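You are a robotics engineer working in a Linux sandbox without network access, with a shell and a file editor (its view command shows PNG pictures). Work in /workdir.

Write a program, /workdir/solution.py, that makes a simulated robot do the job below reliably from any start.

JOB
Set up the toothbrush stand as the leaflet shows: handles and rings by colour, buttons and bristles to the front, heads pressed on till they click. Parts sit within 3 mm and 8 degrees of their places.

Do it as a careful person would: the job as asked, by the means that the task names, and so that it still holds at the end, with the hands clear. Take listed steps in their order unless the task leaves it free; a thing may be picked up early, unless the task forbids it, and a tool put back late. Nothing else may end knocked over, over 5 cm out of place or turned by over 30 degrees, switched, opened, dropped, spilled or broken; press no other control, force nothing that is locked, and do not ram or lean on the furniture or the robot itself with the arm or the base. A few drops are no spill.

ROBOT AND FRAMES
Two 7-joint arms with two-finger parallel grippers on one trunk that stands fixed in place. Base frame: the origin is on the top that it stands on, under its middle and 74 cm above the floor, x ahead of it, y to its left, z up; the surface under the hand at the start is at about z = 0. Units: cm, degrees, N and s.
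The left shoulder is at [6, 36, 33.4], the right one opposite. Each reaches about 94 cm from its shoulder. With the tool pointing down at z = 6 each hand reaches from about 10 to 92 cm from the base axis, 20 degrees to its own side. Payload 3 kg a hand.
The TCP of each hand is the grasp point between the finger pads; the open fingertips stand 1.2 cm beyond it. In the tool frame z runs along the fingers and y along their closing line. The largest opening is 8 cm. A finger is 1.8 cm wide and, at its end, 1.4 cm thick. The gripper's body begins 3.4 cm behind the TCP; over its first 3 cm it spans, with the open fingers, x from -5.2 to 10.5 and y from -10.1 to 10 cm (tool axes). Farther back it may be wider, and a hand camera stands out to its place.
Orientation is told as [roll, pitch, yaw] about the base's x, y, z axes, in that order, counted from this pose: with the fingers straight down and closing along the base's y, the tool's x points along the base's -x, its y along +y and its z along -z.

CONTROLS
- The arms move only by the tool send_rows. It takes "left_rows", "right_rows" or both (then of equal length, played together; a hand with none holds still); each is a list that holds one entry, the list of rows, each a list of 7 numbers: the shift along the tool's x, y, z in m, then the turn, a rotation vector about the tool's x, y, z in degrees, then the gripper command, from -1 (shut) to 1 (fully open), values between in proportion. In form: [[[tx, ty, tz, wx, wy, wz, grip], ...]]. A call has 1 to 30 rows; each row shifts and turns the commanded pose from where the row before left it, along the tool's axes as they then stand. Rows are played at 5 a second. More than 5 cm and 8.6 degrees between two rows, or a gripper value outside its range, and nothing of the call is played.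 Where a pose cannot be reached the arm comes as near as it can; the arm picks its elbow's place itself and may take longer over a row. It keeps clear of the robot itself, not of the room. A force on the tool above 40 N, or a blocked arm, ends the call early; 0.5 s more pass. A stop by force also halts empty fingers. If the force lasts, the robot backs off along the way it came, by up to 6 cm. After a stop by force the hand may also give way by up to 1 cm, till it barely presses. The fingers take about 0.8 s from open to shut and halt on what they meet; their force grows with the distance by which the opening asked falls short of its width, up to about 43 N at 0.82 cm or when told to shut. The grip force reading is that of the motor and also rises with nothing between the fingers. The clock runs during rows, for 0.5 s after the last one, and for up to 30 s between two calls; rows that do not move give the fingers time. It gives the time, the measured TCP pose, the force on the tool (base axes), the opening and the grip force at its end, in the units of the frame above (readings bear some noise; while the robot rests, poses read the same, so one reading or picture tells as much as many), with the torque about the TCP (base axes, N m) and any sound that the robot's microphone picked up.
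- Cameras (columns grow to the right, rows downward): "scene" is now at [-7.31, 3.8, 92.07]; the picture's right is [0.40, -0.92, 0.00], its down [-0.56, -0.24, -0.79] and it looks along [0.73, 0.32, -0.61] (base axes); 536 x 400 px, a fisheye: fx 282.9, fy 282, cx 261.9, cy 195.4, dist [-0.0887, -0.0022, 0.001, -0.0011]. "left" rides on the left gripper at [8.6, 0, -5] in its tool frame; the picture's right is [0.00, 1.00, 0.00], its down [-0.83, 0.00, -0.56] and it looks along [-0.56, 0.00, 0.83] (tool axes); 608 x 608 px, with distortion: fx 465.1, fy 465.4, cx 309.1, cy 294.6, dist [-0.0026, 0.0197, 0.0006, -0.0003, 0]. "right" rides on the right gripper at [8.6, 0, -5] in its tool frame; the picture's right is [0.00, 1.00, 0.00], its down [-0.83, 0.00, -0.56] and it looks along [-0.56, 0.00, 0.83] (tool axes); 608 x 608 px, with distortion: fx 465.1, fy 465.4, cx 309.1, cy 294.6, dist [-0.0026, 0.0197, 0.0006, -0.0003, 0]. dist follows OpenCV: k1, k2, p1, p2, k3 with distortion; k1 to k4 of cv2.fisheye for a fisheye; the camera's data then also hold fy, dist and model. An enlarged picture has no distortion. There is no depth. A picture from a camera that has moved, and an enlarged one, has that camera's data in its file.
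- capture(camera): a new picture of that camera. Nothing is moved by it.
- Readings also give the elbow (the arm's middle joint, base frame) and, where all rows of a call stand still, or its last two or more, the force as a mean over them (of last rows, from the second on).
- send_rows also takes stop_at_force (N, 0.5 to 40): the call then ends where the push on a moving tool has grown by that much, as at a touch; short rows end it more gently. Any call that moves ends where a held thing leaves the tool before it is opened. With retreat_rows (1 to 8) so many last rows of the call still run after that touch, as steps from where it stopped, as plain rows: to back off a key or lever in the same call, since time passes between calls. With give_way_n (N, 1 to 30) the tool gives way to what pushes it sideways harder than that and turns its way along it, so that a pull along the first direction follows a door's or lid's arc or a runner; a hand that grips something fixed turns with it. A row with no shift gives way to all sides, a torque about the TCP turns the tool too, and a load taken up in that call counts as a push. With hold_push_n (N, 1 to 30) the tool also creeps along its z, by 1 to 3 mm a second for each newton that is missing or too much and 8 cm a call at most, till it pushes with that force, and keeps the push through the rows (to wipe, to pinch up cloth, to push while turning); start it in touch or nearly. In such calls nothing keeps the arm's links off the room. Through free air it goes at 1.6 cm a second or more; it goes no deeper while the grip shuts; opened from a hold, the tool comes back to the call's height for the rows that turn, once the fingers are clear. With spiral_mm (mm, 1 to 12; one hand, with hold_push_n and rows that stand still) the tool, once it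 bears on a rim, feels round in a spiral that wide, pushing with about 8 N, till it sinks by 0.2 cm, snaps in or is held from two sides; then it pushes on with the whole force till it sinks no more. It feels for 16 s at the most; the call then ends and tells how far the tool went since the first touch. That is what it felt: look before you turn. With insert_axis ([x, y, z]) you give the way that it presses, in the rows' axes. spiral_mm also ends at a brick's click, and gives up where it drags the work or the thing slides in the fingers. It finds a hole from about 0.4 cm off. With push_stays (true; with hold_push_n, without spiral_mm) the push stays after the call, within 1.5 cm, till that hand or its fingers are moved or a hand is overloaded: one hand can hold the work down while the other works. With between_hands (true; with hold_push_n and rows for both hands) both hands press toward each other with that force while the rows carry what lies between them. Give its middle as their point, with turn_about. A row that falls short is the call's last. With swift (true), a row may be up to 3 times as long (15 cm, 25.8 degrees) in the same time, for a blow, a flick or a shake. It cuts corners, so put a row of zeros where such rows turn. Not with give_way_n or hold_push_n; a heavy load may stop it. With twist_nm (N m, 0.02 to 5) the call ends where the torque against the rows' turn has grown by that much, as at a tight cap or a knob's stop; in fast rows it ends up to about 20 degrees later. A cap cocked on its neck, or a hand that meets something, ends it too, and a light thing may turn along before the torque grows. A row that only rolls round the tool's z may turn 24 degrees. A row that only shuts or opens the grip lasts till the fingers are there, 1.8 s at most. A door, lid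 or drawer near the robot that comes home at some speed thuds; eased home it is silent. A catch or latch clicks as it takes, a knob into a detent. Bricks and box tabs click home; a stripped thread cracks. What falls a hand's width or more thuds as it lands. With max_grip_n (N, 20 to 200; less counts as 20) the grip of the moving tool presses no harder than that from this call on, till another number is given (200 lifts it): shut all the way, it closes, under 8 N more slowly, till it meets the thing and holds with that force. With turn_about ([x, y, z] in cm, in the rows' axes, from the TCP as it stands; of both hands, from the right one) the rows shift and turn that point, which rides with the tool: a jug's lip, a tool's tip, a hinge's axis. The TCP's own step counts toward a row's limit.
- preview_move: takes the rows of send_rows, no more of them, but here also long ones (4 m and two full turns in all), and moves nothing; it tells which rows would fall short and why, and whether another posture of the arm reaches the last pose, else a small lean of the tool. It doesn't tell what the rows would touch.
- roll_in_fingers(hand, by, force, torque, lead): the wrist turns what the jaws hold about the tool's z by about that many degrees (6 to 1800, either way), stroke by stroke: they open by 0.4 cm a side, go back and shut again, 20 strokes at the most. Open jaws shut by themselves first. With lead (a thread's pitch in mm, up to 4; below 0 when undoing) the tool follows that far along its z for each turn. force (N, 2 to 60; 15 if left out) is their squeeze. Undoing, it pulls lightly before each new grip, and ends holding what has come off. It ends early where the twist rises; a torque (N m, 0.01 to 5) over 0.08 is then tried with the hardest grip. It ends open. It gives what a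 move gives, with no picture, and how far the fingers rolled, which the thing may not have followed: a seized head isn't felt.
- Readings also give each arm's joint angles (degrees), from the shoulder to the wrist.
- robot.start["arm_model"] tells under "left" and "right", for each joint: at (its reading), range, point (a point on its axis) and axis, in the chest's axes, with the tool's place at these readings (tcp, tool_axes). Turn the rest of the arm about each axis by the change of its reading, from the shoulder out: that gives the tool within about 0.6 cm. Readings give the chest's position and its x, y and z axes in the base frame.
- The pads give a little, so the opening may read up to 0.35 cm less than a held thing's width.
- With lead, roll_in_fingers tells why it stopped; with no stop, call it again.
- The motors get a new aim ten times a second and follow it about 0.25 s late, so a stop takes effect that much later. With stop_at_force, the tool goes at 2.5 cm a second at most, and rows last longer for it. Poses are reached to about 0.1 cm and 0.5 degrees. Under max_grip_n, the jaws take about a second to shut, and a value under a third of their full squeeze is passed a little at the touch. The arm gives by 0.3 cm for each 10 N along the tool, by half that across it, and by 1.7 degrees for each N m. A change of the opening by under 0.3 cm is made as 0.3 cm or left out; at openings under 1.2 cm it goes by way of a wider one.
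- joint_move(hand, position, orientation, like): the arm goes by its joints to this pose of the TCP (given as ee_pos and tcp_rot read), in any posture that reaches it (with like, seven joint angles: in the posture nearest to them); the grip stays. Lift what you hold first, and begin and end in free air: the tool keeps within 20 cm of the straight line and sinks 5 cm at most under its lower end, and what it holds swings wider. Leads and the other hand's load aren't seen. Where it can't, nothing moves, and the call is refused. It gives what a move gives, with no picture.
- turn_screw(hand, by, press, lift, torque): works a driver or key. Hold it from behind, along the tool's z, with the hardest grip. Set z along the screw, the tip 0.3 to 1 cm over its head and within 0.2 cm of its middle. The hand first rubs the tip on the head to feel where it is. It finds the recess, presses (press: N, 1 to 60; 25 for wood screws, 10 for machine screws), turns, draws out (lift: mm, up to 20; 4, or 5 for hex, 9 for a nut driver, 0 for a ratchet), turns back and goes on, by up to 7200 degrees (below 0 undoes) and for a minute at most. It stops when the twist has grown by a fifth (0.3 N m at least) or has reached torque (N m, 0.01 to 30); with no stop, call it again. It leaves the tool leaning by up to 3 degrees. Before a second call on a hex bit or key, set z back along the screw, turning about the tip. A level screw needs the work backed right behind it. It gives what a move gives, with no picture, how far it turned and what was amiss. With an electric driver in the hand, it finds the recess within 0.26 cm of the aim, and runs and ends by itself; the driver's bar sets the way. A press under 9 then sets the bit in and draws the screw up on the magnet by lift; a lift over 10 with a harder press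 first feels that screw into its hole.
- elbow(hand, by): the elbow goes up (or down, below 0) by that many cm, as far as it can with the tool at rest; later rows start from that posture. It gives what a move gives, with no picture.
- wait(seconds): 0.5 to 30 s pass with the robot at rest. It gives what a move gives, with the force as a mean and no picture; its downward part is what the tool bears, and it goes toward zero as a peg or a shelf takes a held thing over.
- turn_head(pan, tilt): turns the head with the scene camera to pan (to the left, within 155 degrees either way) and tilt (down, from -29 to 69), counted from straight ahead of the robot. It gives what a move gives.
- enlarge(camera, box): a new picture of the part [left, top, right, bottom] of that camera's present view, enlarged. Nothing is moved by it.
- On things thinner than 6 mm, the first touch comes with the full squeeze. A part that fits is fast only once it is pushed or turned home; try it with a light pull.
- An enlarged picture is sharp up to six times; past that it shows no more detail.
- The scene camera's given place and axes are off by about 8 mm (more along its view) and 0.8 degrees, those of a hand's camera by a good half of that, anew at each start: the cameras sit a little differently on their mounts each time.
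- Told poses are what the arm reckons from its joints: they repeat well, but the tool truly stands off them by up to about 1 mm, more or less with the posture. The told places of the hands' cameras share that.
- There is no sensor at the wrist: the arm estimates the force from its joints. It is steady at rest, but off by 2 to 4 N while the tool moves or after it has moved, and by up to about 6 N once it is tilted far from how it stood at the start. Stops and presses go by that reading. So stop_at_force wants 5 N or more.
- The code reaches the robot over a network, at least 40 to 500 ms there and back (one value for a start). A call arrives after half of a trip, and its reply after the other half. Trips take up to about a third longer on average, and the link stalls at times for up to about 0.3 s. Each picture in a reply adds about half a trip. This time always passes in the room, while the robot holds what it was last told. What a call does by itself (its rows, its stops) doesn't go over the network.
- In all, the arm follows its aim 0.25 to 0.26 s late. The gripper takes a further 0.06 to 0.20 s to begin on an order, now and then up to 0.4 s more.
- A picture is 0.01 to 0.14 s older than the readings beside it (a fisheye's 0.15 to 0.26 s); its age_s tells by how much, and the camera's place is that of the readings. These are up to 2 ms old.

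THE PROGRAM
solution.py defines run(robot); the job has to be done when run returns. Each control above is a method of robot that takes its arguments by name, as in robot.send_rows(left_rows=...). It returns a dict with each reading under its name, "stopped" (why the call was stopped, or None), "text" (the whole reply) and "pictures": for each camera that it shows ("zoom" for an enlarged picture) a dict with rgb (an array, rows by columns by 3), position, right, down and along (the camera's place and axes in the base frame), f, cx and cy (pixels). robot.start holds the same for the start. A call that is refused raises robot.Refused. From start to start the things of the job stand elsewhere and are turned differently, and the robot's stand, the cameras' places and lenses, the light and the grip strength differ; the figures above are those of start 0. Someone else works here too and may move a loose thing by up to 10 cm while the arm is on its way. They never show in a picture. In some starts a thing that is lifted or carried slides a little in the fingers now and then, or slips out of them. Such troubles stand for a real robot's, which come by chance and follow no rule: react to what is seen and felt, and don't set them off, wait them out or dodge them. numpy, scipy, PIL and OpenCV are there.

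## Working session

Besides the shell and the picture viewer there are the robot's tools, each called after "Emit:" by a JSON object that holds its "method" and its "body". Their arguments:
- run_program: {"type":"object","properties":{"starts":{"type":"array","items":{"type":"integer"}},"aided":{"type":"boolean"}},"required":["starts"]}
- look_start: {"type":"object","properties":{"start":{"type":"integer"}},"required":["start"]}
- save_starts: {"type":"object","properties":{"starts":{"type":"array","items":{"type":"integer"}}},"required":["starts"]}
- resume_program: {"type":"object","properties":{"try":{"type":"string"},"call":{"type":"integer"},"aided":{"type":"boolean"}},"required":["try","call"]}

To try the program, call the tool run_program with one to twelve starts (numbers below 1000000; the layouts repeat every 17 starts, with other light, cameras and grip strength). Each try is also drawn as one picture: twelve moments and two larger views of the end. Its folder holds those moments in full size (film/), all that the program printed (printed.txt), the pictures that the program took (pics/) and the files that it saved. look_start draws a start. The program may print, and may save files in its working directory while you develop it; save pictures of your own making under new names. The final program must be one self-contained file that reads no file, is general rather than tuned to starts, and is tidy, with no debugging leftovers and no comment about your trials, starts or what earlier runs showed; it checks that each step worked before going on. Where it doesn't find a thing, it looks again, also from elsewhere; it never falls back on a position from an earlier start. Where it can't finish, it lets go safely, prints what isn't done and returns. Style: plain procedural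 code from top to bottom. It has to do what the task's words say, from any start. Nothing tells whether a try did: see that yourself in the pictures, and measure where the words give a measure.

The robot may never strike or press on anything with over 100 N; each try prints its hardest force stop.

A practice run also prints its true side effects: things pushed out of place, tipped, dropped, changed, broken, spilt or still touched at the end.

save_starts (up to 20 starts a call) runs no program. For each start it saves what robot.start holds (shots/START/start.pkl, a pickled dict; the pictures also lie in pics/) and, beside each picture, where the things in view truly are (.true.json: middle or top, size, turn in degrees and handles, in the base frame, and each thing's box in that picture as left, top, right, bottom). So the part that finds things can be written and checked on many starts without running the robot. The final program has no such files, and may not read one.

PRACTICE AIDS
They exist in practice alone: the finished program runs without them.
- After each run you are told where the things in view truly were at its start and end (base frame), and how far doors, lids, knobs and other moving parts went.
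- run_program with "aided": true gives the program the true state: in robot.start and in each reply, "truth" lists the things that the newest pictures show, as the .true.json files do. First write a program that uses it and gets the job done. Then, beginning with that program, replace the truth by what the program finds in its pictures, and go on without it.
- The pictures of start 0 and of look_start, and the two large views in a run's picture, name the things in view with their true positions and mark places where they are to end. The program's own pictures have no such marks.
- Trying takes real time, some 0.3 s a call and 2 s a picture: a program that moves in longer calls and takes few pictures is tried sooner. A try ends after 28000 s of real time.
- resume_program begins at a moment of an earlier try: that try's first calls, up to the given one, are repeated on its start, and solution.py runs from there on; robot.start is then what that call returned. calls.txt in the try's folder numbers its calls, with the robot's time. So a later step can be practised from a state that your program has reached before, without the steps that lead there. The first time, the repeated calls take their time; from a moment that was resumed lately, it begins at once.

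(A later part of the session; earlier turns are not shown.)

Emit:
{"method": "run_program", "body": {"starts": [14,15,7,10,10206,101,102,103,104,105,106,107], "aided": true}}

```text
start 14: the program ran to its end; ended at 551 s after 334 calls; force stops 0; side effects: none; picture: runs/016_start14/film.png
truly, at the start (base frame, cm): toothbrush handle middle [18.5, -12.1, 8.4], turned 45.0 degrees; travel cover middle [60.5, 14.4, 5.9], turned 45.0 degrees; toothbrush handle middle [23.4, -7.1, 8.4], turned 45.0 degrees; travel cover middle [65.3, 19.2, 5.9], turned 45.0 degrees; toothbrush handle middle [13.5, -17.0, 8.4], turned 45.0 degrees; travel cover middle [70.2, 24.0, 5.9], turned 45.0 degrees; rinsing cup middle [53.5, 22.9, 5.2], turned 45.0 degrees; rinsing cup middle [61.2, 30.7, 5.2], turned 45.0 degrees; toothpaste pump middle [75.4, 16.5, 7.7], turned 45.0 degrees; sand timer middle [61.9, 4.5, 5.2], turned 45.0 degrees; dental pick pot middle [55.6, -1.9, 4.1], turned 45.0 degrees; floss case middle [47.8, -9.6, 3.2], turned 45.0 degrees; brush head middle [21.7, -23.1, 4.4], turned 45.0 degrees; toothbrush leaflet middle [28.8, 31.4, 13.3], turned 53.0 degrees; teal t-shirt middle [77.2, 41.1, 3.2], its own corners (two of the hem, then the upper outer ends) [[82.5, 47.0, 0.1], [78.0, 41.3, 0.1], [66.8, 44.6, 0.1], [86.6, 39.5, 0.1]], the middle of its top edge [69.7, 36.8, 0.5], 21% lying open; toothbrush stand middle [41.1, 4.2, 2.8], turned 45.0 degrees
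truly, at the end (base frame, cm): toothbrush handle middle [35.1, -5.5, 9.8], turned 45.0 degrees; marker ring middle [36.8, -19.9, 1.3], turned 45.0 degrees; travel cover middle [60.5, 14.4, 5.9], turned 45.0 degrees; toothbrush handle middle [39.4, -1.2, 9.8], turned 39.0 degrees; marker ring middle [27.6, -29.1, 1.3], turned 45.0 degrees; travel cover middle [65.3, 19.2, 5.9], turned 45.0 degrees; toothbrush handle middle [45.0, -4.2, 3.7], turned -163.0 degrees; marker ring middle [32.2, -24.5, 1.3], turned 45.0 degrees; travel cover middle [70.1, 24.0, 5.9], turned 45.0 degrees; rinsing cup middle [31.1, -0.7, 6.6], turned 45.0 degrees; rinsing cup middle [36.4, 4.6, 6.6], turned 45.0 degrees; toothpaste pump middle [41.4, 9.7, 9.1], turned 44.0 degrees; sand timer middle [47.5, 6.8, 6.6], turned -89.0 degrees; dental pick pot middle [51.0, 10.5, 5.5], turned 45.0 degrees; floss case middle [46.2, 14.3, 4.6], turned 45.0 degrees; brush head middle [21.7, -23.1, 4.4], turned 45.0 degrees
Not done: blue handle, red ring, green ring, blue ring, red head, green head, blue head, red cover, green cover, blue cover

start 15: the program ran to its end; ended at 551 s after 349 calls; force stops 0; side effects: none; picture: runs/016_start15/film.png
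truly, at the start (base frame, cm): toothbrush handle middle [18.5, -12.1, 8.4], turned 45.0 degrees; travel cover middle [60.5, 14.4, 5.9], turned 45.0 degrees; toothbrush handle middle [23.4, -7.1, 8.4], turned 45.0 degrees; travel cover middle [65.3, 19.2, 5.9], turned 45.0 degrees; toothbrush handle middle [13.5, -17.0, 8.4], turned 45.0 degrees; travel cover middle [70.1, 24.0, 5.9], turned 45.0 degrees; rinsing cup middle [53.5, 22.9, 5.2], turned 45.0 degrees; rinsing cup middle [61.2, 30.7, 5.2], turned 45.0 degrees; toothpaste pump middle [75.4, 16.5, 7.7], turned 45.0 degrees; sand timer middle [61.9, 4.5, 5.2], turned 45.0 degrees; dental pick pot middle [55.6, -1.8, 4.1], turned 45.0 degrees; floss case middle [47.8, -9.6, 3.2], turned 45.0 degrees; toothbrush leaflet middle [29.5, 30.5, 13.3], turned 48.0 degrees; toothbrush stand middle [41.1, 4.2, 2.8], turned 45.0 degrees; toothbrush board middle [45.0, 0.3, 1.3], turned 45.0 degrees; teal t-shirt middle [77.2, 41.1, 3.2], its own corners (two of the hem, then the upper outer ends) [[82.5, 47.0, 0.1], [78.0, 41.3, 0.1], [66.8, 44.6, 0.1], [86.5, 39.6, 0.1]], the middle of its top edge [69.7, 36.8, 0.5], 21% lying open
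truly, at the end (base frame, cm): toothbrush handle middle [35.1, -5.5, 9.8], turned 45.0 degrees; marker ring middle [36.8, -19.9, 1.3], turned 45.0 degrees; travel cover middle [60.5, 14.4, 5.9], turned 45.0 degrees; toothbrush handle middle [39.4, -1.2, 9.8], turned 44.0 degrees; marker ring middle [27.6, -29.1, 1.3], turned 45.0 degrees; travel cover middle [65.3, 19.2, 5.9], turned 45.0 degrees; toothbrush handle middle [41.2, 4.4, 5.8], turned -39.0 degrees; marker ring middle [32.2, -24.5, 1.3], turned 45.0 degrees; travel cover middle [70.1, 24.0, 5.9], turned 45.0 degrees; rinsing cup middle [31.1, -0.7, 6.6], turned 44.0 degrees; rinsing cup middle [33.4, 15.3, 2.6], turned -65.0 degrees; toothpaste pump middle [41.5, 9.7, 9.1], turned 46.0 degrees; sand timer middle [47.5, 6.8, 6.6], turned 90.0 degrees; dental pick pot middle [51.0, 10.5, 5.5], turned 45.0 degrees; floss case middle [46.1, 14.4, 4.6], turned 45.0 degrees; brush head middle [21.7, -23.1, 4.4], turned 45.0 degrees
Not done: blue handle, red ring, green ring, blue ring, red head, green head, blue head, red cover, green cover, blue cover

start 7: the program ran to its end; ended at 760 s after 465 calls; force stops 0; side effects: none; picture: runs/016_start7/film.png
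truly, at the start (base frame, cm): toothbrush handle middle [41.6, -35.5, 8.4], turned 90.0 degrees; marker ring middle [60.1, -28.0, 1.3], turned 90.0 degrees; travel cover middle [52.6, 13.0, 5.9], turned 90.0 degrees; toothbrush handle middle [41.6, -28.5, 8.4], turned 90.0 degrees; marker ring middle [60.1, -41.0, 1.3], turned 90.0 degrees; travel cover middle [52.6, 19.8, 5.9], turned 90.0 degrees; toothbrush handle middle [41.6, -42.5, 8.4], turned 90.0 degrees; marker ring middle [60.1, -34.5, 1.3], turned 90.0 degrees; travel cover middle [52.6, 26.6, 5.9], turned 90.0 degrees; rinsing cup middle [41.6, 14.0, 5.2], turned 90.0 degrees; rinsing cup middle [41.6, 25.0, 5.2], turned 90.0 degrees; toothpaste pump middle [61.6, 25.0, 7.7], turned 90.0 degrees; sand timer middle [60.6, 7.0, 5.2], turned 90.0 degrees; dental pick pot middle [60.6, -2.0, 4.1], turned 90.0 degrees; floss case middle [60.6, -13.0, 3.2], turned 90.0 degrees; brush head middle [51.7, -41.0, 4.4], turned 90.0 degrees
truly, at the end (base frame, cm): toothbrush handle middle [48.7, -19.0, 9.8], turned 92.0 degrees; marker ring middle [48.7, -19.0, 15.1], turned 90.0 degrees; travel cover middle [48.8, -7.0, 18.5], turned 45.0 degrees; toothbrush handle middle [48.7, -12.9, 9.8], turned 91.0 degrees; marker ring middle [48.7, -12.9, 15.1], turned 90.0 degrees; travel cover middle [48.8, -13.0, 18.5], turned 15.0 degrees; toothbrush handle middle [48.8, -7.0, 9.8], turned 91.0 degrees; marker ring middle [48.7, -7.0, 15.1], turned 90.0 degrees; travel cover middle [48.8, -19.0, 18.5], turned 60.0 degrees; rinsing cup middle [42.5, -18.5, 6.6], turned 60.0 degrees; rinsing cup middle [42.6, -11.0, 6.6], turned 45.0 degrees; toothpaste pump middle [42.4, -3.8, 9.1], turned 90.0 degrees; sand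 timer middle [48.8, -1.6, 6.6], turned 150.0 degrees; dental pick pot middle [48.7, 3.4, 5.5], turned 90.0 degrees; floss case middle [42.5, 2.8, 4.6], turned 90.0 degrees; brush head middle [48.8, -12.9, 19.0], turned 89.0 degrees
The stand is set up.

start 10: the program ran to its end; ended at 220 s after 134 calls; force stops 0; side effects: none; picture: runs/016_start10/film.png
truly, at the start (base frame, cm): toothbrush handle middle [41.6, -15.5, 8.4], turned 90.0 degrees; marker ring middle [60.1, -8.0, 1.3], turned 90.0 degrees; travel cover middle [52.6, 33.0, 5.9], turned 90.0 degrees; toothbrush handle middle [41.6, -8.5, 8.4], turned 90.0 degrees; marker ring middle [60.1, -21.0, 1.3], turned 90.0 degrees; travel cover middle [52.6, 39.8, 5.9], turned 90.0 degrees; toothbrush handle middle [41.6, -22.5, 8.4], turned 90.0 degrees; marker ring middle [60.1, -14.5, 1.3], turned 90.0 degrees; travel cover middle [52.6, 46.6, 5.9], turned 90.0 degrees; rinsing cup middle [41.6, 34.0, 5.2], turned 90.0 degrees; rinsing cup middle [41.6, 45.0, 5.2], turned 90.0 degrees; toothpaste pump middle [61.6, 45.0, 7.7], turned 90.0 degrees; sand timer middle [60.6, 27.0, 5.2], turned 90.0 degrees; dental pick pot middle [60.6, 18.0, 4.1], turned 90.0 degrees; floss case middle [60.6, 7.0, 3.2], turned 90.0 degrees; brush head middle [51.7, -21.0, 4.4], turned 90.0 degrees
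truly, at the end (base frame, cm): toothbrush handle middle [41.6, -15.5, 8.4], turned 90.0 degrees; marker ring middle [60.1, -8.0, 1.3], turned 90.0 degrees; travel cover middle [46.8, 38.4, 2.3], turned -162.0 degrees; toothbrush handle middle [41.6, -8.5, 8.4], turned 90.0 degrees; marker ring middle [60.1, -21.0, 1.3], turned 90.0 degrees; travel cover middle [57.6, 45.0, 2.4], turned 160.0 degrees; toothbrush handle middle [41.6, -22.5, 8.4], turned 90.0 degrees; marker ring middle [60.1, -14.5, 1.3], turned 90.0 degrees; travel cover middle [50.8, 53.3, 2.0], turned 0.0 degrees; rinsing cup middle [49.3, 30.5, 3.5], turned 71.0 degrees; rinsing cup middle [41.6, 45.0, 5.2], turned 90.0 degrees; toothpaste pump middle [61.6, 45.0, 7.7], turned 90.0 degrees; sand timer middle [60.6, 27.0, 5.2], turned 90.0 degrees; dental pick pot middle [60.6, 18.0, 4.1], turned 90.0 degrees; floss case middle [60.6, 7.0, 3.2], turned 90.0 degrees; brush head middle [51.7, -21.0, 4.4], turned 90.0 degrees
Not done: first cup, second cup, floss, pump, pot, timer, red handle, green handle, blue handle, red ring, green ring, blue ring, red head, green head, blue head, red cover, green cover, blue cover

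start 10206: the program ran to its end; ended at 775 s after 487 calls; force stops 0; side effects: none; picture: runs/016_start10206/film.png
truly, at the start (base frame, cm): toothbrush handle middle [41.6, -25.5, 8.4], turned 90.0 degrees; marker ring middle [60.1, -18.0, 1.3], turned 90.0 degrees; travel cover middle [52.6, 23.0, 5.9], turned 90.0 degrees; toothbrush handle middle [41.6, -18.5, 8.4], turned 90.0 degrees; marker ring middle [60.1, -31.0, 1.3], turned 90.0 degrees; travel cover middle [52.6, 29.8, 5.9], turned 90.0 degrees; toothbrush handle middle [41.6, -32.5, 8.4], turned 90.0 degrees; marker ring middle [60.1, -24.5, 1.3], turned 90.0 degrees; travel cover middle [52.6, 36.6, 5.9], turned 90.0 degrees; rinsing cup middle [41.6, 24.0, 5.2], turned 90.0 degrees; rinsing cup middle [41.6, 35.0, 5.2], turned 90.0 degrees; toothpaste pump middle [61.6, 35.0, 7.7], turned 90.0 degrees; sand timer middle [60.6, 17.0, 5.2], turned 90.0 degrees; dental pick pot middle [60.6, 8.0, 4.1], turned 90.0 degrees; floss case middle [60.6, -3.0, 3.2], turned 90.0 degrees; brush head middle [51.7, -31.0, 4.4], turned 90.0 degrees
truly, at the end (base frame, cm): toothbrush handle middle [48.7, -9.0, 9.8], turned 92.0 degrees; marker ring middle [48.7, -8.9, 15.1], turned 91.0 degrees; travel cover middle [48.8, 3.0, 18.5], turned 135.0 degrees; toothbrush handle middle [48.8, -3.0, 9.8], turned 90.0 degrees; marker ring middle [48.7, -3.0, 15.1], turned 90.0 degrees; travel cover middle [48.8, -3.1, 18.5], turned 15.0 degrees; toothbrush handle middle [48.7, 3.0, 9.8], turned 89.0 degrees; marker ring middle [48.8, 3.1, 15.1], turned 90.0 degrees; travel cover middle [48.8, -9.0, 18.5], turned 61.0 degrees; rinsing cup middle [42.6, -8.6, 6.6], turned 120.0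 degrees; rinsing cup middle [42.4, -1.0, 6.6], turned 45.0 degrees; toothpaste pump middle [42.5, 6.1, 9.1], turned 90.0 degrees; sand timer middle [48.7, 8.3, 6.6], turned -30.0 degrees; dental pick pot middle [48.6, 13.5, 5.5], turned 90.0 degrees; floss case middle [42.5, 12.8, 4.6], turned 90.0 degrees; brush head middle [48.8, -9.0, 19.0], turned 89.0 degrees
The stand is set up.

start 101: the program ran to its end; ended at 810 s after 490 calls; force stops 0; side effects: none; picture: runs/016_start101/film.png
truly, at the start (base frame, cm): toothbrush handle middle [18.5, -12.1, 8.4], turned 45.0 degrees; travel cover middle [60.5, 14.4, 5.9], turned 45.0 degrees; toothbrush handle middle [23.4, -7.1, 8.4], turned 45.0 degrees; travel cover middle [65.3, 19.2, 5.9], turned 45.0 degrees; toothbrush handle middle [13.5, -17.0, 8.4], turned 45.0 degrees; travel cover middle [70.2, 24.0, 5.9], turned 45.0 degrees; rinsing cup middle [53.5, 22.9, 5.2], turned 45.0 degrees; rinsing cup middle [61.2, 30.7, 5.2], turned 45.0 degrees; toothpaste pump middle [75.4, 16.5, 7.7], turned 45.0 degrees; sand timer middle [61.9, 4.5, 5.2], turned 45.0 degrees; dental pick pot middle [55.6, -1.9, 4.1], turned 45.0 degrees; floss case middle [47.8, -9.6, 3.2], turned 45.0 degrees; brush head middle [21.7, -23.1, 4.4], turned 45.0 degrees; toothbrush board middle [45.0, 0.3, 1.3], turned 45.0 degrees; toothbrush stand middle [41.1, 4.2, 2.8], turned 45.0 degrees; toothbrush leaflet middle [28.9, 32.7, 13.3], turned 51.0 degrees
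truly, at the end (base frame, cm): toothbrush handle middle [35.2, -5.5, 9.8], turned 45.0 degrees; marker ring middle [35.2, -5.5, 15.1], turned 46.0 degrees; travel cover middle [39.5, -1.2, 18.5], turned 60.0 degrees; toothbrush handle middle [39.4, -1.2, 9.8], turned 44.0 degrees; marker ring middle [39.4, -1.2, 15.1], turned 45.0 degrees; travel cover middle [43.6, 3.0, 18.5], turned 60.0 degrees; toothbrush handle middle [43.6, 3.0, 9.8], turned 45.0 degrees; marker ring middle [43.7, 3.0, 15.1], turned 45.0 degrees; travel cover middle [35.2, -5.5, 18.5], turned 15.0 degrees; rinsing cup middle [31.2, -0.7, 6.6], turned 45.0 degrees; rinsing cup middle [36.4, 4.6, 6.6], turned 45.0 degrees; toothpaste pump middle [41.5, 9.7, 9.1], turned 45.0 degrees; sand timer middle [47.4, 6.8, 6.6], turned 91.0 degrees; dental pick pot middle [51.1, 10.5, 5.5], turned 45.0 degrees; floss case middle [46.2, 14.4, 4.6], turned 45.0 degrees; brush head middle [35.2, -5.5, 19.0], turned 45.0 degrees
The stand is set up.

start 102: the program ran to its end; ended at 791 s after 484 calls; force stops 0; side effects: none; picture: runs/016_start102/film.png
truly, at the start (base frame, cm): toothbrush handle middle [41.6, -25.5, 8.4], turned 90.0 degrees; marker ring middle [60.1, -18.0, 1.3], turned 90.0 degrees; travel cover middle [52.6, 23.0, 5.9], turned 90.0 degrees; toothbrush handle middle [41.6, -18.5, 8.4], turned 90.0 degrees; marker ring middle [60.1, -31.0, 1.3], turned 90.0 degrees; travel cover middle [52.6, 29.8, 5.9], turned 90.0 degrees; toothbrush handle middle [41.6, -32.5, 8.4], turned 90.0 degrees; marker ring middle [60.1, -24.5, 1.3], turned 90.0 degrees; travel cover middle [52.6, 36.6, 5.9], turned 90.0 degrees; rinsing cup middle [41.6, 24.0, 5.2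], turned 90.0 degrees; rinsing cup middle [41.6, 35.0, 5.2], turned 90.0 degrees; toothpaste pump middle [61.6, 35.0, 7.7], turned 90.0 degrees; sand timer middle [60.6, 17.0, 5.2], turned 90.0 degrees; dental pick pot middle [60.6, 8.0, 4.1], turned 90.0 degrees; floss case middle [60.6, -3.0, 3.2], turned 90.0 degrees; brush head middle [51.7, -31.0, 4.4], turned 90.0 degrees
truly, at the end (base frame, cm): toothbrush handle middle [48.7, -9.0, 9.8], turned 91.0 degrees; marker ring middle [48.7, -9.0, 15.1], turned 89.0 degrees; travel cover middle [48.7, 3.1, 18.5], turned 135.0 degrees; toothbrush handle middle [48.7, -3.0, 9.8], turned 91.0 degrees; marker ring middle [48.7, -2.9, 15.1], turned 90.0 degrees; travel cover middle [48.8, -3.0, 18.5], turned 15.0 degrees; toothbrush handle middle [48.7, 3.1, 9.8], turned 90.0 degrees; marker ring middle [48.7, 3.1, 15.1], turned 90.0 degrees; travel cover middle [48.8, -8.9, 18.5], turned 60.0 degrees; rinsing cup middle [42.6, -8.6, 6.6], turned 120.0 degrees; rinsing cup middle [42.5, -1.0, 6.6], turned 45.0 degrees; toothpaste pump middle [42.5, 6.2, 9.1], turned 90.0 degrees; sand timer middle [48.7, 8.4, 6.6], turned 150.0 degrees; dental pick pot middle [48.7, 13.5, 5.5], turned 90.0 degrees; floss case middle [42.5, 12.9, 4.6], turned 90.0 degrees; brush head middle [48.8, -3.0, 19.0], turned 89.0 degrees
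The stand is set up.

start 103: the program ran to its end; ended at 732 s after 476 calls; force stops 0; side effects: none; picture: runs/016_start103/film.png
truly, at the start (base frame, cm): toothbrush handle middle [41.6, -25.5, 8.4], turned 90.0 degrees; marker ring middle [60.1, -18.0, 1.3], turned 90.0 degrees; travel cover middle [52.6, 23.0, 5.9], turned 90.0 degrees; toothbrush handle middle [41.6, -18.5, 8.4], turned 90.0 degrees; marker ring middle [60.1, -31.0, 1.3], turned 90.0 degrees; travel cover middle [52.6, 29.8, 5.9], turned 90.0 degrees; toothbrush handle middle [41.6, -32.5, 8.4], turned 90.0 degrees; marker ring middle [60.1, -24.5, 1.3], turned 90.0 degrees; travel cover middle [52.6, 36.6, 5.9], turned 90.0 degrees; rinsing cup middle [41.6, 24.0, 5.2], turned 90.0 degrees; rinsing cup middle [41.6, 35.0, 5.2], turned 90.0 degrees; toothpaste pump middle [61.6, 35.0, 7.7], turned 90.0 degrees; sand timer middle [60.6, 17.0, 5.2], turned 90.0 degrees; dental pick pot middle [60.6, 8.0, 4.1], turned 90.0 degrees; floss case middle [60.6, -3.0, 3.2], turned 90.0 degrees; brush head middle [51.7, -31.0, 4.4], turned 90.0 degrees
truly, at the end (base frame, cm): toothbrush handle middle [48.7, -9.1, 9.8], turned 90.0 degrees; marker ring middle [48.7, -9.1, 15.1], turned 90.0 degrees; travel cover middle [48.8, 3.0, 18.5], turned 135.0 degrees; toothbrush handle middle [48.7, -3.0, 9.8], turned 89.0 degrees; marker ring middle [48.8, -3.0, 15.1], turned 90.0 degrees; travel cover middle [48.6, -2.9, 18.5], turned 15.0 degrees; toothbrush handle middle [48.7, 3.0, 9.8], turned 90.0 degrees; marker ring middle [48.7, 3.0, 15.1], turned 91.0 degrees; travel cover middle [48.8, -9.1, 18.5], turned 60.0 degrees; rinsing cup middle [42.6, -8.5,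 6.6], turned 120.0 degrees; rinsing cup middle [42.5, -1.0, 6.6], turned 45.0 degrees; toothpaste pump middle [42.5, 6.2, 9.1], turned 90.0 degrees; sand timer middle [48.7, 8.5, 6.6], turned 150.0 degrees; dental pick pot middle [48.6, 13.5, 5.5], turned 90.0 degrees; floss case middle [42.5, 12.8, 4.6], turned 90.0 degrees; brush head middle [48.8, -9.1, 19.0], turned 88.0 degrees
The stand is set up.

start 104: the program ran to its end; ended at 755 s after 465 calls; force stops 0; side effects: none; picture: runs/016_start104/film.png
truly, at the start (base frame, cm): toothbrush handle middle [41.6, -25.5, 8.4], turned 90.0 degrees; marker ring middle [60.1, -18.0, 1.3], turned 90.0 degrees; travel cover middle [52.6, 23.0, 5.9], turned 90.0 degrees; toothbrush handle middle [41.6, -18.5, 8.4], turned 90.0 degrees; marker ring middle [60.1, -31.0, 1.3], turned 90.0 degrees; travel cover middle [52.6, 29.8, 5.9], turned 90.0 degrees; toothbrush handle middle [41.6, -32.5, 8.4], turned 90.0 degrees; marker ring middle [60.1, -24.5, 1.3], turned 90.0 degrees; travel cover middle [52.6, 36.6, 5.9], turned 90.0 degrees; rinsing cup middle [41.6, 24.0, 5.2], turned 90.0 degrees; rinsing cup middle [41.6, 35.0, 5.2], turned 90.0 degrees; toothpaste pump middle [61.6, 35.0, 7.7], turned 90.0 degrees; sand timer middle [60.6, 17.0, 5.2], turned 90.0 degrees; dental pick pot middle [60.6, 8.0, 4.1], turned 90.0 degrees; floss case middle [60.6, -3.0, 3.2], turned 90.0 degrees; brush head middle [51.7, -31.0, 4.4], turned 90.0 degrees
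truly, at the end (base frame, cm): toothbrush handle middle [48.7, -9.0, 9.8], turned 90.0 degrees; marker ring middle [48.7, -9.0, 15.1], turned 90.0 degrees; travel cover middle [48.8, 3.0, 18.5], turned 45.0 degrees; toothbrush handle middle [48.7, -2.9, 9.8], turned 89.0 degrees; marker ring middle [48.7, -3.0, 15.1], turned 90.0 degrees; travel cover middle [48.8, -2.9, 18.5], turned 15.0 degrees; toothbrush handle middle [48.8, 3.0, 9.8], turned 90.0 degrees; marker ring middle [48.8, 3.0, 15.1], turned 90.0 degrees; travel cover middle [48.8, -9.0, 18.5], turned 60.0 degrees; rinsing cup middle [42.5, -1.0, 6.6], turned 45.0 degrees; rinsing cup middle [42.4, -8.5, 6.6], turned 120.0 degrees; toothpaste pump middle [42.5, 6.2, 9.1], turned 90.0 degrees; sand timer middle [48.7, 8.4, 6.6], turned -30.0 degrees; dental pick pot middle [48.7, 13.5, 5.5], turned 90.0 degrees; floss case middle [42.6, 12.8, 4.6], turned 90.0 degrees; brush head middle [48.8, -9.0, 19.0], turned 89.0 degrees
The stand is set up.

start 105: the program ran to its end; ended at 748 s after 493 calls; force stops 0; side effects: brush stand hood0 is still touched; picture: runs/016_start105/film.png
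truly, at the start (base frame, cm): toothbrush handle middle [41.6, -25.5, 8.4], turned 90.0 degrees; marker ring middle [60.1, -18.0, 1.3], turned 90.0 degrees; travel cover middle [52.6, 23.0, 5.9], turned 90.0 degrees; toothbrush handle middle [41.6, -18.5, 8.4], turned 90.0 degrees; marker ring middle [60.1, -31.0, 1.3], turned 90.0 degrees; travel cover middle [52.6, 29.8, 5.9], turned 90.0 degrees; toothbrush handle middle [41.6, -32.5, 8.4], turned 90.0 degrees; marker ring middle [60.1, -24.5, 1.3], turned 90.0 degrees; travel cover middle [52.6, 36.6, 5.9], turned 90.0 degrees; rinsing cup middle [41.6, 24.0, 5.2], turned 90.0 degrees; rinsing cup middle [41.6, 35.0, 5.2], turned 90.0 degrees; toothpaste pump middle [61.6, 35.0, 7.7], turned 90.0 degrees; sand timer middle [60.6, 17.0, 5.2], turned 90.0 degrees; dental pick pot middle [60.6, 8.0, 4.1], turned 90.0 degrees; floss case middle [60.6, -3.0, 3.2], turned 90.0 degrees; brush head middle [51.7, -31.0, 4.4], turned 90.0 degrees
truly, at the end (base frame, cm): toothbrush handle middle [48.8, -9.0, 9.8], turned 91.0 degrees; marker ring middle [48.8, -9.0, 15.1], turned 89.0 degrees; travel cover middle [45.7, 67.9, 36.6], turned -148.0 degrees; toothbrush handle middle [48.8, -3.0, 9.8], turned 90.0 degrees; marker ring middle [48.7, -3.0, 15.1], turned 90.0 degrees; travel cover middle [48.7, -9.0, 18.5], turned 60.0 degrees; toothbrush handle middle [48.7, 3.0, 9.8], turned 91.0 degrees; marker ring middle [48.7, 3.0, 15.1], turned 90.0 degrees; travel cover middle [48.8, -3.0, 18.5], turned 45.0 degrees; rinsing cup middle [42.5, -8.5, 6.6], turned 120.0 degrees; rinsing cup middle [42.5, -1.0, 6.6], turned 45.0 degrees; toothpaste pump middle [42.5, 6.2, 9.1], turned 90.0 degrees; sand timer middle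 [48.8, 8.4, 6.6], turned 150.0 degrees; dental pick pot middle [48.7, 13.4, 5.5], turned 90.0 degrees; floss case middle [42.5, 12.9, 4.6], turned 90.0 degrees; brush head middle [48.9, -3.0, 19.0], turned 90.0 degrees
Not done: blue cover

start 106: the program ran to its end; ended at 807 s after 482 calls; force stops 0; side effects: none; picture: runs/016_start106/film.png
truly, at the start (base frame, cm): toothbrush handle middle [41.6, -25.5, 8.4], turned 90.0 degrees; marker ring middle [60.1, -18.0, 1.3], turned 90.0 degrees; travel cover middle [52.6, 23.0, 5.9], turned 90.0 degrees; toothbrush handle middle [41.6, -18.5, 8.4], turned 90.0 degrees; marker ring middle [60.1, -31.0, 1.3], turned 90.0 degrees; travel cover middle [52.6, 29.8, 5.9], turned 90.0 degrees; toothbrush handle middle [41.6, -32.5, 8.4], turned 90.0 degrees; marker ring middle [60.1, -24.5, 1.3], turned 90.0 degrees; travel cover middle [52.6, 36.6, 5.9], turned 90.0 degrees; rinsing cup middle [41.6, 24.0, 5.2], turned 90.0 degrees; rinsing cup middle [41.6, 35.0, 5.2], turned 90.0 degrees; toothpaste pump middle [61.6, 35.0, 7.7], turned 90.0 degrees; sand timer middle [60.6, 17.0, 5.2], turned 90.0 degrees; dental pick pot middle [60.6, 8.0, 4.1], turned 90.0 degrees; floss case middle [60.6, -3.0, 3.2], turned 90.0 degrees; brush head middle [51.7, -31.0, 4.4], turned 90.0 degrees
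truly, at the end (base frame, cm): toothbrush handle middle [48.8, -9.0, 9.8], turned 90.0 degrees; marker ring middle [48.7, -9.0, 15.1], turned 90.0 degrees; travel cover middle [48.7, 3.0, 18.5], turned 135.0 degrees; toothbrush handle middle [48.7, -3.0, 9.8], turned 90.0 degrees; marker ring middle [48.7, -2.9, 15.1], turned 87.0 degrees; travel cover middle [48.7, -2.9, 18.5], turned 29.0 degrees; toothbrush handle middle [48.7, 3.0, 9.8], turned 90.0 degrees; marker ring middle [48.8, 3.1, 15.1], turned 88.0 degrees; travel cover middle [48.8, -9.0, 18.5], turned 60.0 degrees; rinsing cup middle [42.5, -8.5, 6.6], turned 120.0 degrees; rinsing cup middle [42.6, -0.9, 6.6], turned 45.0 degrees; toothpaste pump middle [42.4, 6.2, 9.1], turned 90.0 degrees; sand timer middle [48.7, 8.4, 6.6], turned -30.0 degrees; dental pick pot middle [48.7, 13.4, 5.5], turned 90.0 degrees; floss case middle [42.5, 12.8, 4.6], turned 90.0 degrees; brush head middle [48.9, -9.0, 19.0], turned 88.0 degrees
The stand is set up.

start 107: the program ran to its end; ended at 815 s after 465 calls; force stops 0; side effects: none; picture: runs/016_start107/film.png
truly, at the start (base frame, cm): toothbrush handle middle [41.6, -25.5, 8.4], turned 90.0 degrees; marker ring middle [60.1, -18.0, 1.3], turned 90.0 degrees; travel cover middle [52.6, 23.0, 5.9], turned 90.0 degrees; toothbrush handle middle [41.6, -18.5, 8.4], turned 90.0 degrees; marker ring middle [60.1, -31.0, 1.3], turned 90.0 degrees; travel cover middle [52.6, 29.8, 5.9], turned 90.0 degrees; toothbrush handle middle [41.6, -32.5, 8.4], turned 90.0 degrees; marker ring middle [60.1, -24.5, 1.3], turned 90.0 degrees; travel cover middle [52.6, 36.6, 5.9], turned 90.0 degrees; rinsing cup middle [41.6, 24.0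, 5.2], turned 90.0 degrees; rinsing cup middle [41.6, 35.0, 5.2], turned 90.0 degrees; toothpaste pump middle [61.6, 35.0, 7.7], turned 90.0 degrees; sand timer middle [60.6, 17.0, 5.2], turned 90.0 degrees; dental pick pot middle [60.6, 8.0, 4.1], turned 90.0 degrees; floss case middle [60.6, -3.0, 3.2], turned 90.0 degrees; brush head middle [51.7, -31.0, 4.4], turned 90.0 degrees
truly, at the end (base frame, cm): toothbrush handle middle [48.7, -9.0, 9.8], turned 91.0 degrees; marker ring middle [48.8, -9.0, 15.1], turned 90.0 degrees; travel cover middle [48.8, 3.0, 18.5], turned 135.0 degrees; toothbrush handle middle [48.8, -3.0, 9.8], turned 91.0 degrees; marker ring middle [48.7, -3.0, 15.1], turned 89.0 degrees; travel cover middle [48.8, -3.1, 18.5], turned 15.0 degrees; toothbrush handle middle [48.8, 3.0, 9.8], turned 91.0 degrees; marker ring middle [48.7, 3.0, 15.1], turned 90.0 degrees; travel cover middle [48.7, -9.0, 18.5], turned 60.0 degrees; rinsing cup middle [42.5, -8.6, 6.6], turned 120.0 degrees; rinsing cup middle [42.6, -1.0, 6.6], turned 30.0 degrees; toothpaste pump middle [42.4, 6.2, 9.1], turned 93.0 degrees; sand timer middle [48.8, 8.4, 6.6], turned 150.0 degrees; dental pick pot middle [48.7, 13.5, 5.5], turned 90.0 degrees; floss case middle [42.5, 12.9, 4.6], turned 90.0 degrees; brush head middle [48.9, 3.0, 19.0], turned 90.0 degrees
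The stand is set up.
```

```bash
cd /workdir; for s in 14 15; do echo "### $s"; awk '/== blue handle/{p=1} p' runs/016_start$s/log.txt | cut -c1-230; done; echo "### 10"; cut -c1-260 runs/016_start10/log.txt; echo "### 105"; awk '/== blue cover/{p=1} p' runs/016_start105/log.txt | cut -c1-230
```

```text
### 14
 415.5 == blue handle
 415.5   not in reach left [13.51, -16.99, 12.69] y0.2 l179.9
 415.5   not in reach left [13.51, -16.99, 12.69] y-14.8 l179.9
 415.5   not in reach left [13.51, -16.99, 12.69] y-29.8 l179.9
 415.5   not in reach left [13.51, -16.99, 12.69] y-14.8 l165.0
 415.5   not in reach left [13.51, -16.99, 12.69] y-29.8 l155.0
 415.5   not in reach left [13.51, -16.99, 12.69] y15.2 l179.9
 415.5   not in reach left [13.51, -16.99, 12.69] y-29.8 l165.0
 415.5   not in reach left [13.51, -16.99, 12.69] y0.2 l165.0
 415.5   not in reach left [13.51, -16.99, 12.69] y-44.8 l155.1
 415.5   not in reach left [13.51, -16.99, 12.69] y-14.8 l155.0
 415.5   not in reach left [13.51, -16.99, 12.69] y-29.9 l145.1
 415.5   not in reach left [13.51, -16.99, 12.69] y-44.8 l145.1
 415.5   not in reach left [13.51, -16.99, 12.69] y15.2 l165.0
 415.5   not in reach left [13.51, -16.99, 12.69] y0.2 l155.0
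 415.5   not in reach left [13.51, -16.99, 12.69] y30.2 l179.9
 415.5   not in reach left [13.51, -16.99, 12.69] y-14.9 l145.0
 415.5   plan ('left', 'side', 90, 'tilt', 0, 'z', 11.85, 'turn', 0) 2.7s
 428.6   look#49 [13.55, -17.13, 0.99] y-44.8 l0.0 0.69 | T [-0.1, 0.1, -0.1] y45.0 l0
 428.6   front 0 -> [13.55, -17.13, 0.99] y-44.8 l0.0
 433.8     mv l [13.55, -17.12, 12.84] err [-0.08, 0.01, 0.02] F [1.7, -0.5, -0.1] w 4.66 [75, 17, 7, 130, -4, 33, -50] ['stop_at_force']  
 433.8   pre#50 [0.01, 0.0, -0.02] 0.71
 437.9   pick True w 2.59
 440.5     mv l [13.55, -17.12, 31.74] err [-0.03, 0.03, -6.74] F [1.1, -1.5, -2.3] w 2.59 [73, 4, 9, 127, -1, 50, -52] []  
 444.0     mv l [43.68, 3.0, 31.74] err [0.0, 0.02, -6.8] F [0.7, -0.7, -2.1] w 2.59 [49, -2, -8, 134, -1, 48, -94] []  
 445.9     mv l [43.68, 3.0, 18.74] err [0.41, -0.01, -6.34] F [10.5, -0.2, 7.0] w 2.59 [51, 14, -10, 137, 7, 30, -99] []  
 447.4     mv l [43.68, 3.0, 18.74] err [-0.49, -0.08, -0.41] F [1.5, -0.8, -3.6] w 2.59 [53, 5, -11, 137, 0, 38, -94] []  
 448.5   held#51 [-0.01, 0.01, 0.01] [0.3, -0.1, 0.0] 0.00 w 2.59  | T [-2.0, -2.1, 5.1] y-156.0 l130 <<<
 448.5   seat [43.68, 3.0, 2.4] y-45.4 l0.0 
 453.2     mv l [43.68, 3.0, 14.2] err [0.03, 0.04, 0.17] F [2.7, 0.2, 3.3] w 2.59 [51, 10, -10, 137, 4, 33, -97] ['stop_at_force']  
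 455.6     mv l [43.68, 3.0, 14.2] err [0.04, 0.06, 0.16] F [1.6, -0.4, 1.4] w 3.89 [51, 10, -10, 137, 4, 33, -97] []  thud
 462.7   check#53 False [0.0, -0.01, 0.02] yaw -0.0 lean 0.2 0.01 | T [-4.3, -4.2, -0.1] y39.0 l0 <<<
 533.6     mv l [29.13, -22.78, 27.0] err [0.11, -0.11, 0.15] F [1.1, -1.3, -0.7] w 3.89 [42, 20, 30, 104, -12, 59, -154] []  
 543.2   SEARCH blue handle None 6s
 543.2 FAILED blue handle
 544.9     mv l [21.02, -16.52, 40.0] err [-0.04, -0.03, -12.58] F [1.8, 0.5, -1.2] w 3.89 [52, 4, 22, 123, -2, 53, 50] []  
 551.3     mv l [46.0, 68.0, 40.0] err [-0.06, 0.06, -12.59] F [1.5, -2.1, -0.9] w 3.89 [-8, -2, -30, 130, -2, 52, 41] []  
 551.3 end
### 15
 405.4 == blue handle
 405.4   not in reach left [13.42, -17.09, 12.72] y-14.7 l179.8
 405.4   not in reach left [13.42, -17.09, 12.72] y0.3 l179.8
 405.4   not in reach left [13.42, -17.09, 12.72] y-14.7 l164.9
 405.4   not in reach left [13.42, -17.09, 12.72] y-29.7 l179.8
 405.4   not in reach left [13.42, -17.09, 12.72] y-29.8 l164.9
 405.4   not in reach left [13.42, -17.09, 12.72] y-29.8 l154.9
 405.4   not in reach left [13.42, -17.09, 12.72] y15.3 l179.8
 405.4   not in reach left [13.42, -17.09, 12.72] y-44.8 l165.0
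 405.4   not in reach left [13.42, -17.09, 12.72] y0.3 l164.8
 405.4   not in reach left [13.42, -17.09, 12.72] y-44.8 l155.0
 405.4   not in reach left [13.42, -17.09, 12.72] y-14.8 l154.9
 405.4   not in reach left [13.42, -17.09, 12.72] y-29.8 l144.9
 405.4   not in reach left [13.42, -17.09, 12.72] y-44.8 l145.0
 405.4   not in reach left [13.42, -17.09, 12.72] y0.2 l154.8
 405.4   not in reach left [13.42, -17.09, 12.72] y30.3 l179.8
 405.4   plan ('left', 'side', 60, 'tilt', 15, 'z', 11.85, 'turn', 0) 2.9s
 418.5   look#49 [13.39, -17.11, 0.99] y-44.7 l0.0 0.69 | T [0.1, 0.1, -0.1] y45.0 l0
 418.5   front 12 -> [13.39, -17.11, 0.99] y-31.7 l0.0
 418.5   pick False w 4.68
 418.5   not in reach left [13.39, -17.12, 12.84] y-1.7 l180.0
 418.5   not in reach left [13.39, -17.12, 12.84] y13.3 l180.0
 418.5   not in reach left [13.39, -17.12, 12.84] y-1.7 l165.0
 418.5   not in reach left [13.39, -17.12, 12.84] y-16.7 l180.0
 418.5   not in reach left [13.39, -17.12, 12.84] y-16.7 l165.0
 418.5   not in reach left [13.39, -17.12, 12.84] y-16.7 l155.0
 418.5   not in reach left [13.39, -17.12, 12.84] y28.3 l180.0
 418.5   not in reach left [13.39, -17.12, 12.84] y-31.7 l165.0
 418.5   not in reach left [13.39, -17.12, 12.84] y13.3 l165.0
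 418.5   not in reach left [13.39, -17.12, 12.84] y-31.7 l155.0
 418.5   not in reach left [13.39, -17.12, 12.84] y-1.7 l155.0
 418.5   not in reach left [13.39, -17.12, 12.84] y-16.7 l145.0
 418.5   not in reach left [13.39, -17.12, 12.84] y-31.7 l145.0
 418.5   plan ('left', 'side', 45, 'tilt', 25, 'z', 11.85, 'turn', 0) 2.6s
 428.6   look#50 [13.42, -17.1, 1.02] y-31.7 l0.1 0.68 | T [0.1, 0.1, -0.1] y45.0 l0
 428.6   front -6 -> [13.43, -17.1, 1.02] y-42.6 l0.1
 434.1     mv l [13.41, -17.09, 12.87] err [0.1, -0.1, 0.03] F [0.0, 0.0, 2.5] w 4.68 [56, 21, 21, 126, 26, 43, -122] ['stop_at_force']  
 434.1   pre#51 [0.03, 0.01, 0.03] 0.76
 438.1   pick True w 2.61
 440.4     mv l [13.41, -17.09, 31.74] err [0.11, -0.08, -8.31] F [-0.8, -0.1, -0.5] w 2.61 [54, 9, 22, 124, 25, 56, -117] []  
 443.9     mv l [43.56, 2.99, 31.74] err [0.01, 0.1, -8.22] F [-0.5, -1.0, -0.7] w 2.59 [34, 10, 2, 119, 15, 72, -150] []  
 445.9     mv l [43.56, 2.99, 18.74] err [-0.07, 0.0, -8.29] F [-0.8, 0.8, 0.8] w 2.59 [35, 23, 2, 122, 17, 57, -154] []  
 447.5   held#52 [0.01, 0.01, 0.01] [0.2, 0.0, -0.0] -0.01 w 2.59  | T [-3.0, -0.0, 1.7] y60.0 l61 <<<
 447.5   seat [43.59, 3.0, 2.45] y-45.0 l0.0 
 452.2     mv l [43.59, 3.0, 14.25] err [0.12, 0.01, 0.02] F [0.0, -0.1, 1.0] w 2.59 [34, 19, 3, 121, 16, 61, -154] ['stop_at_force']  
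 455.8   check#53 False [-0.1, 0.42, 0.47] yaw 0.0 lean 1.1 0.11 | T [-2.2, 0.8, -4.6] y-39.0 l73 <<<
 503.6     mv l [33.35, -5.45, 27.0] err [-0.06, 0.18, -0.1] F [0.6, 0.2, 0.3] w 3.89 [30, -5, 27, 134, 3, 50, 47] []  
 530.9     mv l [29.18, -22.87, 27.0] err [0.2, -0.21, 0.0] F [1.5, 1.1, -0.5] w 3.89 [28, 25, 46, 103, -20, 61, -149] []  
 540.4   SEARCH blue handle None 7s
 540.4 FAILED blue handle
 551.4     mv l [46.0, 68.0, 40.0] err [-0.14, 0.09, -0.15] F [0.4, -0.6, 0.1] w 3.89 [48, -40, -70, 116, -37, 82, 68] []  
 551.4 end
### 10
  10.0 scene [49.47, 11.38, 2.3] y-0.9 l0.0
  40.8 cal [1.2  0.05 0.4 ] [-0.37  0.41  0.06] [46.04, 12.03, 2.23] y-0.1 l0.0 0.12
  40.8 cal [1.2  0.05 0.4 ] [-0.38  0.41  0.06] [46.04, 12.03, 2.23] y-0.1 l0.0 0.12
  81.5 cal [ 0.04  0.   -0.48] [-0.23  0.57 -0.06] [46.1, 11.96, 2.29] y0.2 l0.0 0.26
  81.5 cal [ 0.04  0.   -0.48] [-0.23  0.57 -0.05] [46.1, 11.96, 2.29] y0.2 l0.0 0.26
  92.0 survey 22s first cup [41.54, 33.95, 0.93] y0.2 l0.2; second cup [41.55, 44.97, 0.91] y0.2 l0.1; floss [60.54, 6.99, 0.87] y-0.4 l0.0; pump [61.55, 45.02, 0.83] y0.2 l0.2; pot [60.55, 17.99, 0.89] y0.2 l0.1; timer [60.55, 27.01, 0.88] y0.2 l0.3; red hand
  92.0 == first cup
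  92.0   plan ('left', 'side', 0, 'tilt', 0, 'z', 7.0, 'turn', 30) 5.2s
 124.9   look#17 [41.61, 34.02, 0.9] y0.2 l0.2 0.81 | T [-0.0, -0.0, 0.1] y90.0 l0
 128.8     mv l [41.64, 34.01, 7.9] err [-0.06, 0.01, -0.02] F [0.2, -0.1, -0.8] w 7.6 [13, 4, -9, 163, 4, 13, -179] ['stop_at_force']  
 128.8   pre#18 [0.02, -0.02, 0.01] 0.77
 132.3   pick True w 5.6
 135.6     mv l [42.54, 1.45, 14.19] err [2.8, 19.05, -0.07] F [0.2, 0.3, -1.6] w 0.04 [20, 0, 2, 152, 0, 28, -145] [] stopped in row 6 (left hand): the held thing left the tool; the commanded pose is now the  
 213.6   SEARCH first cup None 7s
 213.6 FAILED first cup
 219.5 end
### 105
 695.3 == blue cover
 695.3   plan ('left', 'side', 0, 'tilt', 0, 'z', 8.4, 'turn', 45) 4.9s
 705.3     mv l [52.71, 23.0, 27.35] err [0.12, 0.01, 0.24] F [1.9, -0.9, -1.2] w 4.9 [8, -7, 7, 135, 1, 52, -165] []  
 706.9     mv l [52.71, 23.0, 13.7] err [0.21, 0.04, 0.24] F [2.3, -0.7, 0.0] w 4.9 [8, 9, 7, 140, -3, 31, -163] []  
 707.8   look#91 [52.71, 23.0, 0.78] y0.1 l0.3 0.71 | T [-0.1, 0.0, 0.1] y90.0 l0
 711.9     mv l [52.75, 22.98, 9.18] err [0.01, -0.02, -0.04] F [2.2, -1.8, -2.1] w 4.9 [12, 16, 3, 140, -3, 25, -162] ['stop_at_force']  
 711.9   pre#92 [-0.05, 0.01, 0.02] 0.71
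 715.4   pick True w 2.91
 720.0   held#93 [-0.03, 0.04, -0.06] [-0.1, 0.6, -0.0] 0.57 w 2.91  | T [-0.1, -0.0, 0.1] y135.0 l0
 720.0   seat [48.69, 2.83, 13.5] y0.1 l0.1 0.43 hy 0.2
 723.4     mv l [48.68, 2.87, 21.79] err [0.07, 0.0, 8.72] F [1.2, -0.9, 0.5] w 2.91 [19, 0, 19, 122, 0, 57, -97] ['stop_at_force'] stopped in row 6 (left hand): the force on the tool changed by as much as was asked; the c 
 725.7   held#94 [-0.05, 0.01, -0.04] [-0.1, 0.8, 0.0] 0.57 w 2.91  | T [-0.1, -0.0, 0.1] y135.0 l0
 725.7   seat [48.71, 2.81, 13.5] y0.1 l0.1 0.51 hy 0.2
 729.1     mv l [48.75, 2.83, 21.81] err [-0.03, -0.06, 8.75] F [2.4, -0.2, -0.3] w 2.91 [19, 1, 19, 122, 1, 58, -98] ['stop_at_force'] stopped in row 6 (left hand): the force on the tool changed by as much as was asked; the c 
 731.2   held#95 [-0.07, 0.04, -0.03] [-0.1, 1.0, 0.0] 0.57 w 2.91  | T [-0.1, -0.1, 0.1] y135.0 l1
 731.2   seat [48.68, 2.83, 13.5] y0.1 l0.1 0.43 hy 0.2
 734.6     mv l [48.69, 2.9, 21.82] err [0.03, -0.03, 8.72] F [2.7, -1.1, 1.3] w 2.91 [19, 0, 18, 122, 1, 58, -98] ['stop_at_force'] stopped in row 7 (left hand): the force on the tool changed by as much as was asked; the c 
 737.0   held#96 [-0.07, 0.05, -0.01] [-0.1, 1.1, 0.0] 0.60 w 2.91  | T [-0.1, -0.1, 0.1] y135.0 l1
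 737.0   seat [48.7, 2.89, 13.51] y0.1 l0.1 0.40 hy 0.2
 740.5     mv l [48.71, 2.97, 21.84] err [-0.01, 0.05, 8.66] F [3.0, -0.5, 1.6] w 2.91 [19, 0, 19, 122, 0, 58, -98] ['stop_at_force'] stopped in row 7 (left hand): the force on the tool changed by as much as was asked; the c 
 741.8 FAILED blue cover
 747.7     mv l [46.0, 68.0, 40.0] err [-0.33, 0.03, -0.18] F [2.9, -1.5, 0.1] w 2.91 [-18, -9, -20, 119, -3, 70, -95] []  
 747.7 end
```

```bash
cd /workdir && awk '$0 ~ /43[5-9]\.|44[0-8]\./' runs/016_start14/calls.txt | cut -c1-420 | head -12; echo; head -5 runs/016_start10/calls.txt | cut -c1-300; awk 'NR>68 && NR<90' runs/016_start10/calls.txt | cut -c1-200
```

```text
267 436.0 s send_rows
268 437.9 s send_rows
269 440.5 s send_rows
270 444.0 s send_rows
271 445.9 s send_rows
272 447.4 s send_rows
273 448.5 s send_rows
274 448.7 s capture

1 1.4 s send_rows
2 4.4 s send_rows
3 5.8 s send_rows
4 10.0 s send_rows
5 11.3 s turn_head
69 119.7 s preview_move
70 120.9 s send_rows
71 123.1 s send_rows
72 124.9 s send_rows
73 124.9 s capture
74 126.2 s send_rows
75 128.8 s send_rows
76 128.8 s capture
77 130.6 s send_rows
78 132.3 s send_rows
79 133.7 s send_rows
80 135.6 s send_rows
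81 137.1 s send_rows
82 139.1 s send_rows
83 139.2 s preview_move
84 140.4 s send_rows
85 141.5 s send_rows
86 141.6 s capture
87 141.8 s preview_move
88 145.2 s send_rows
89 145.2 s capture
```

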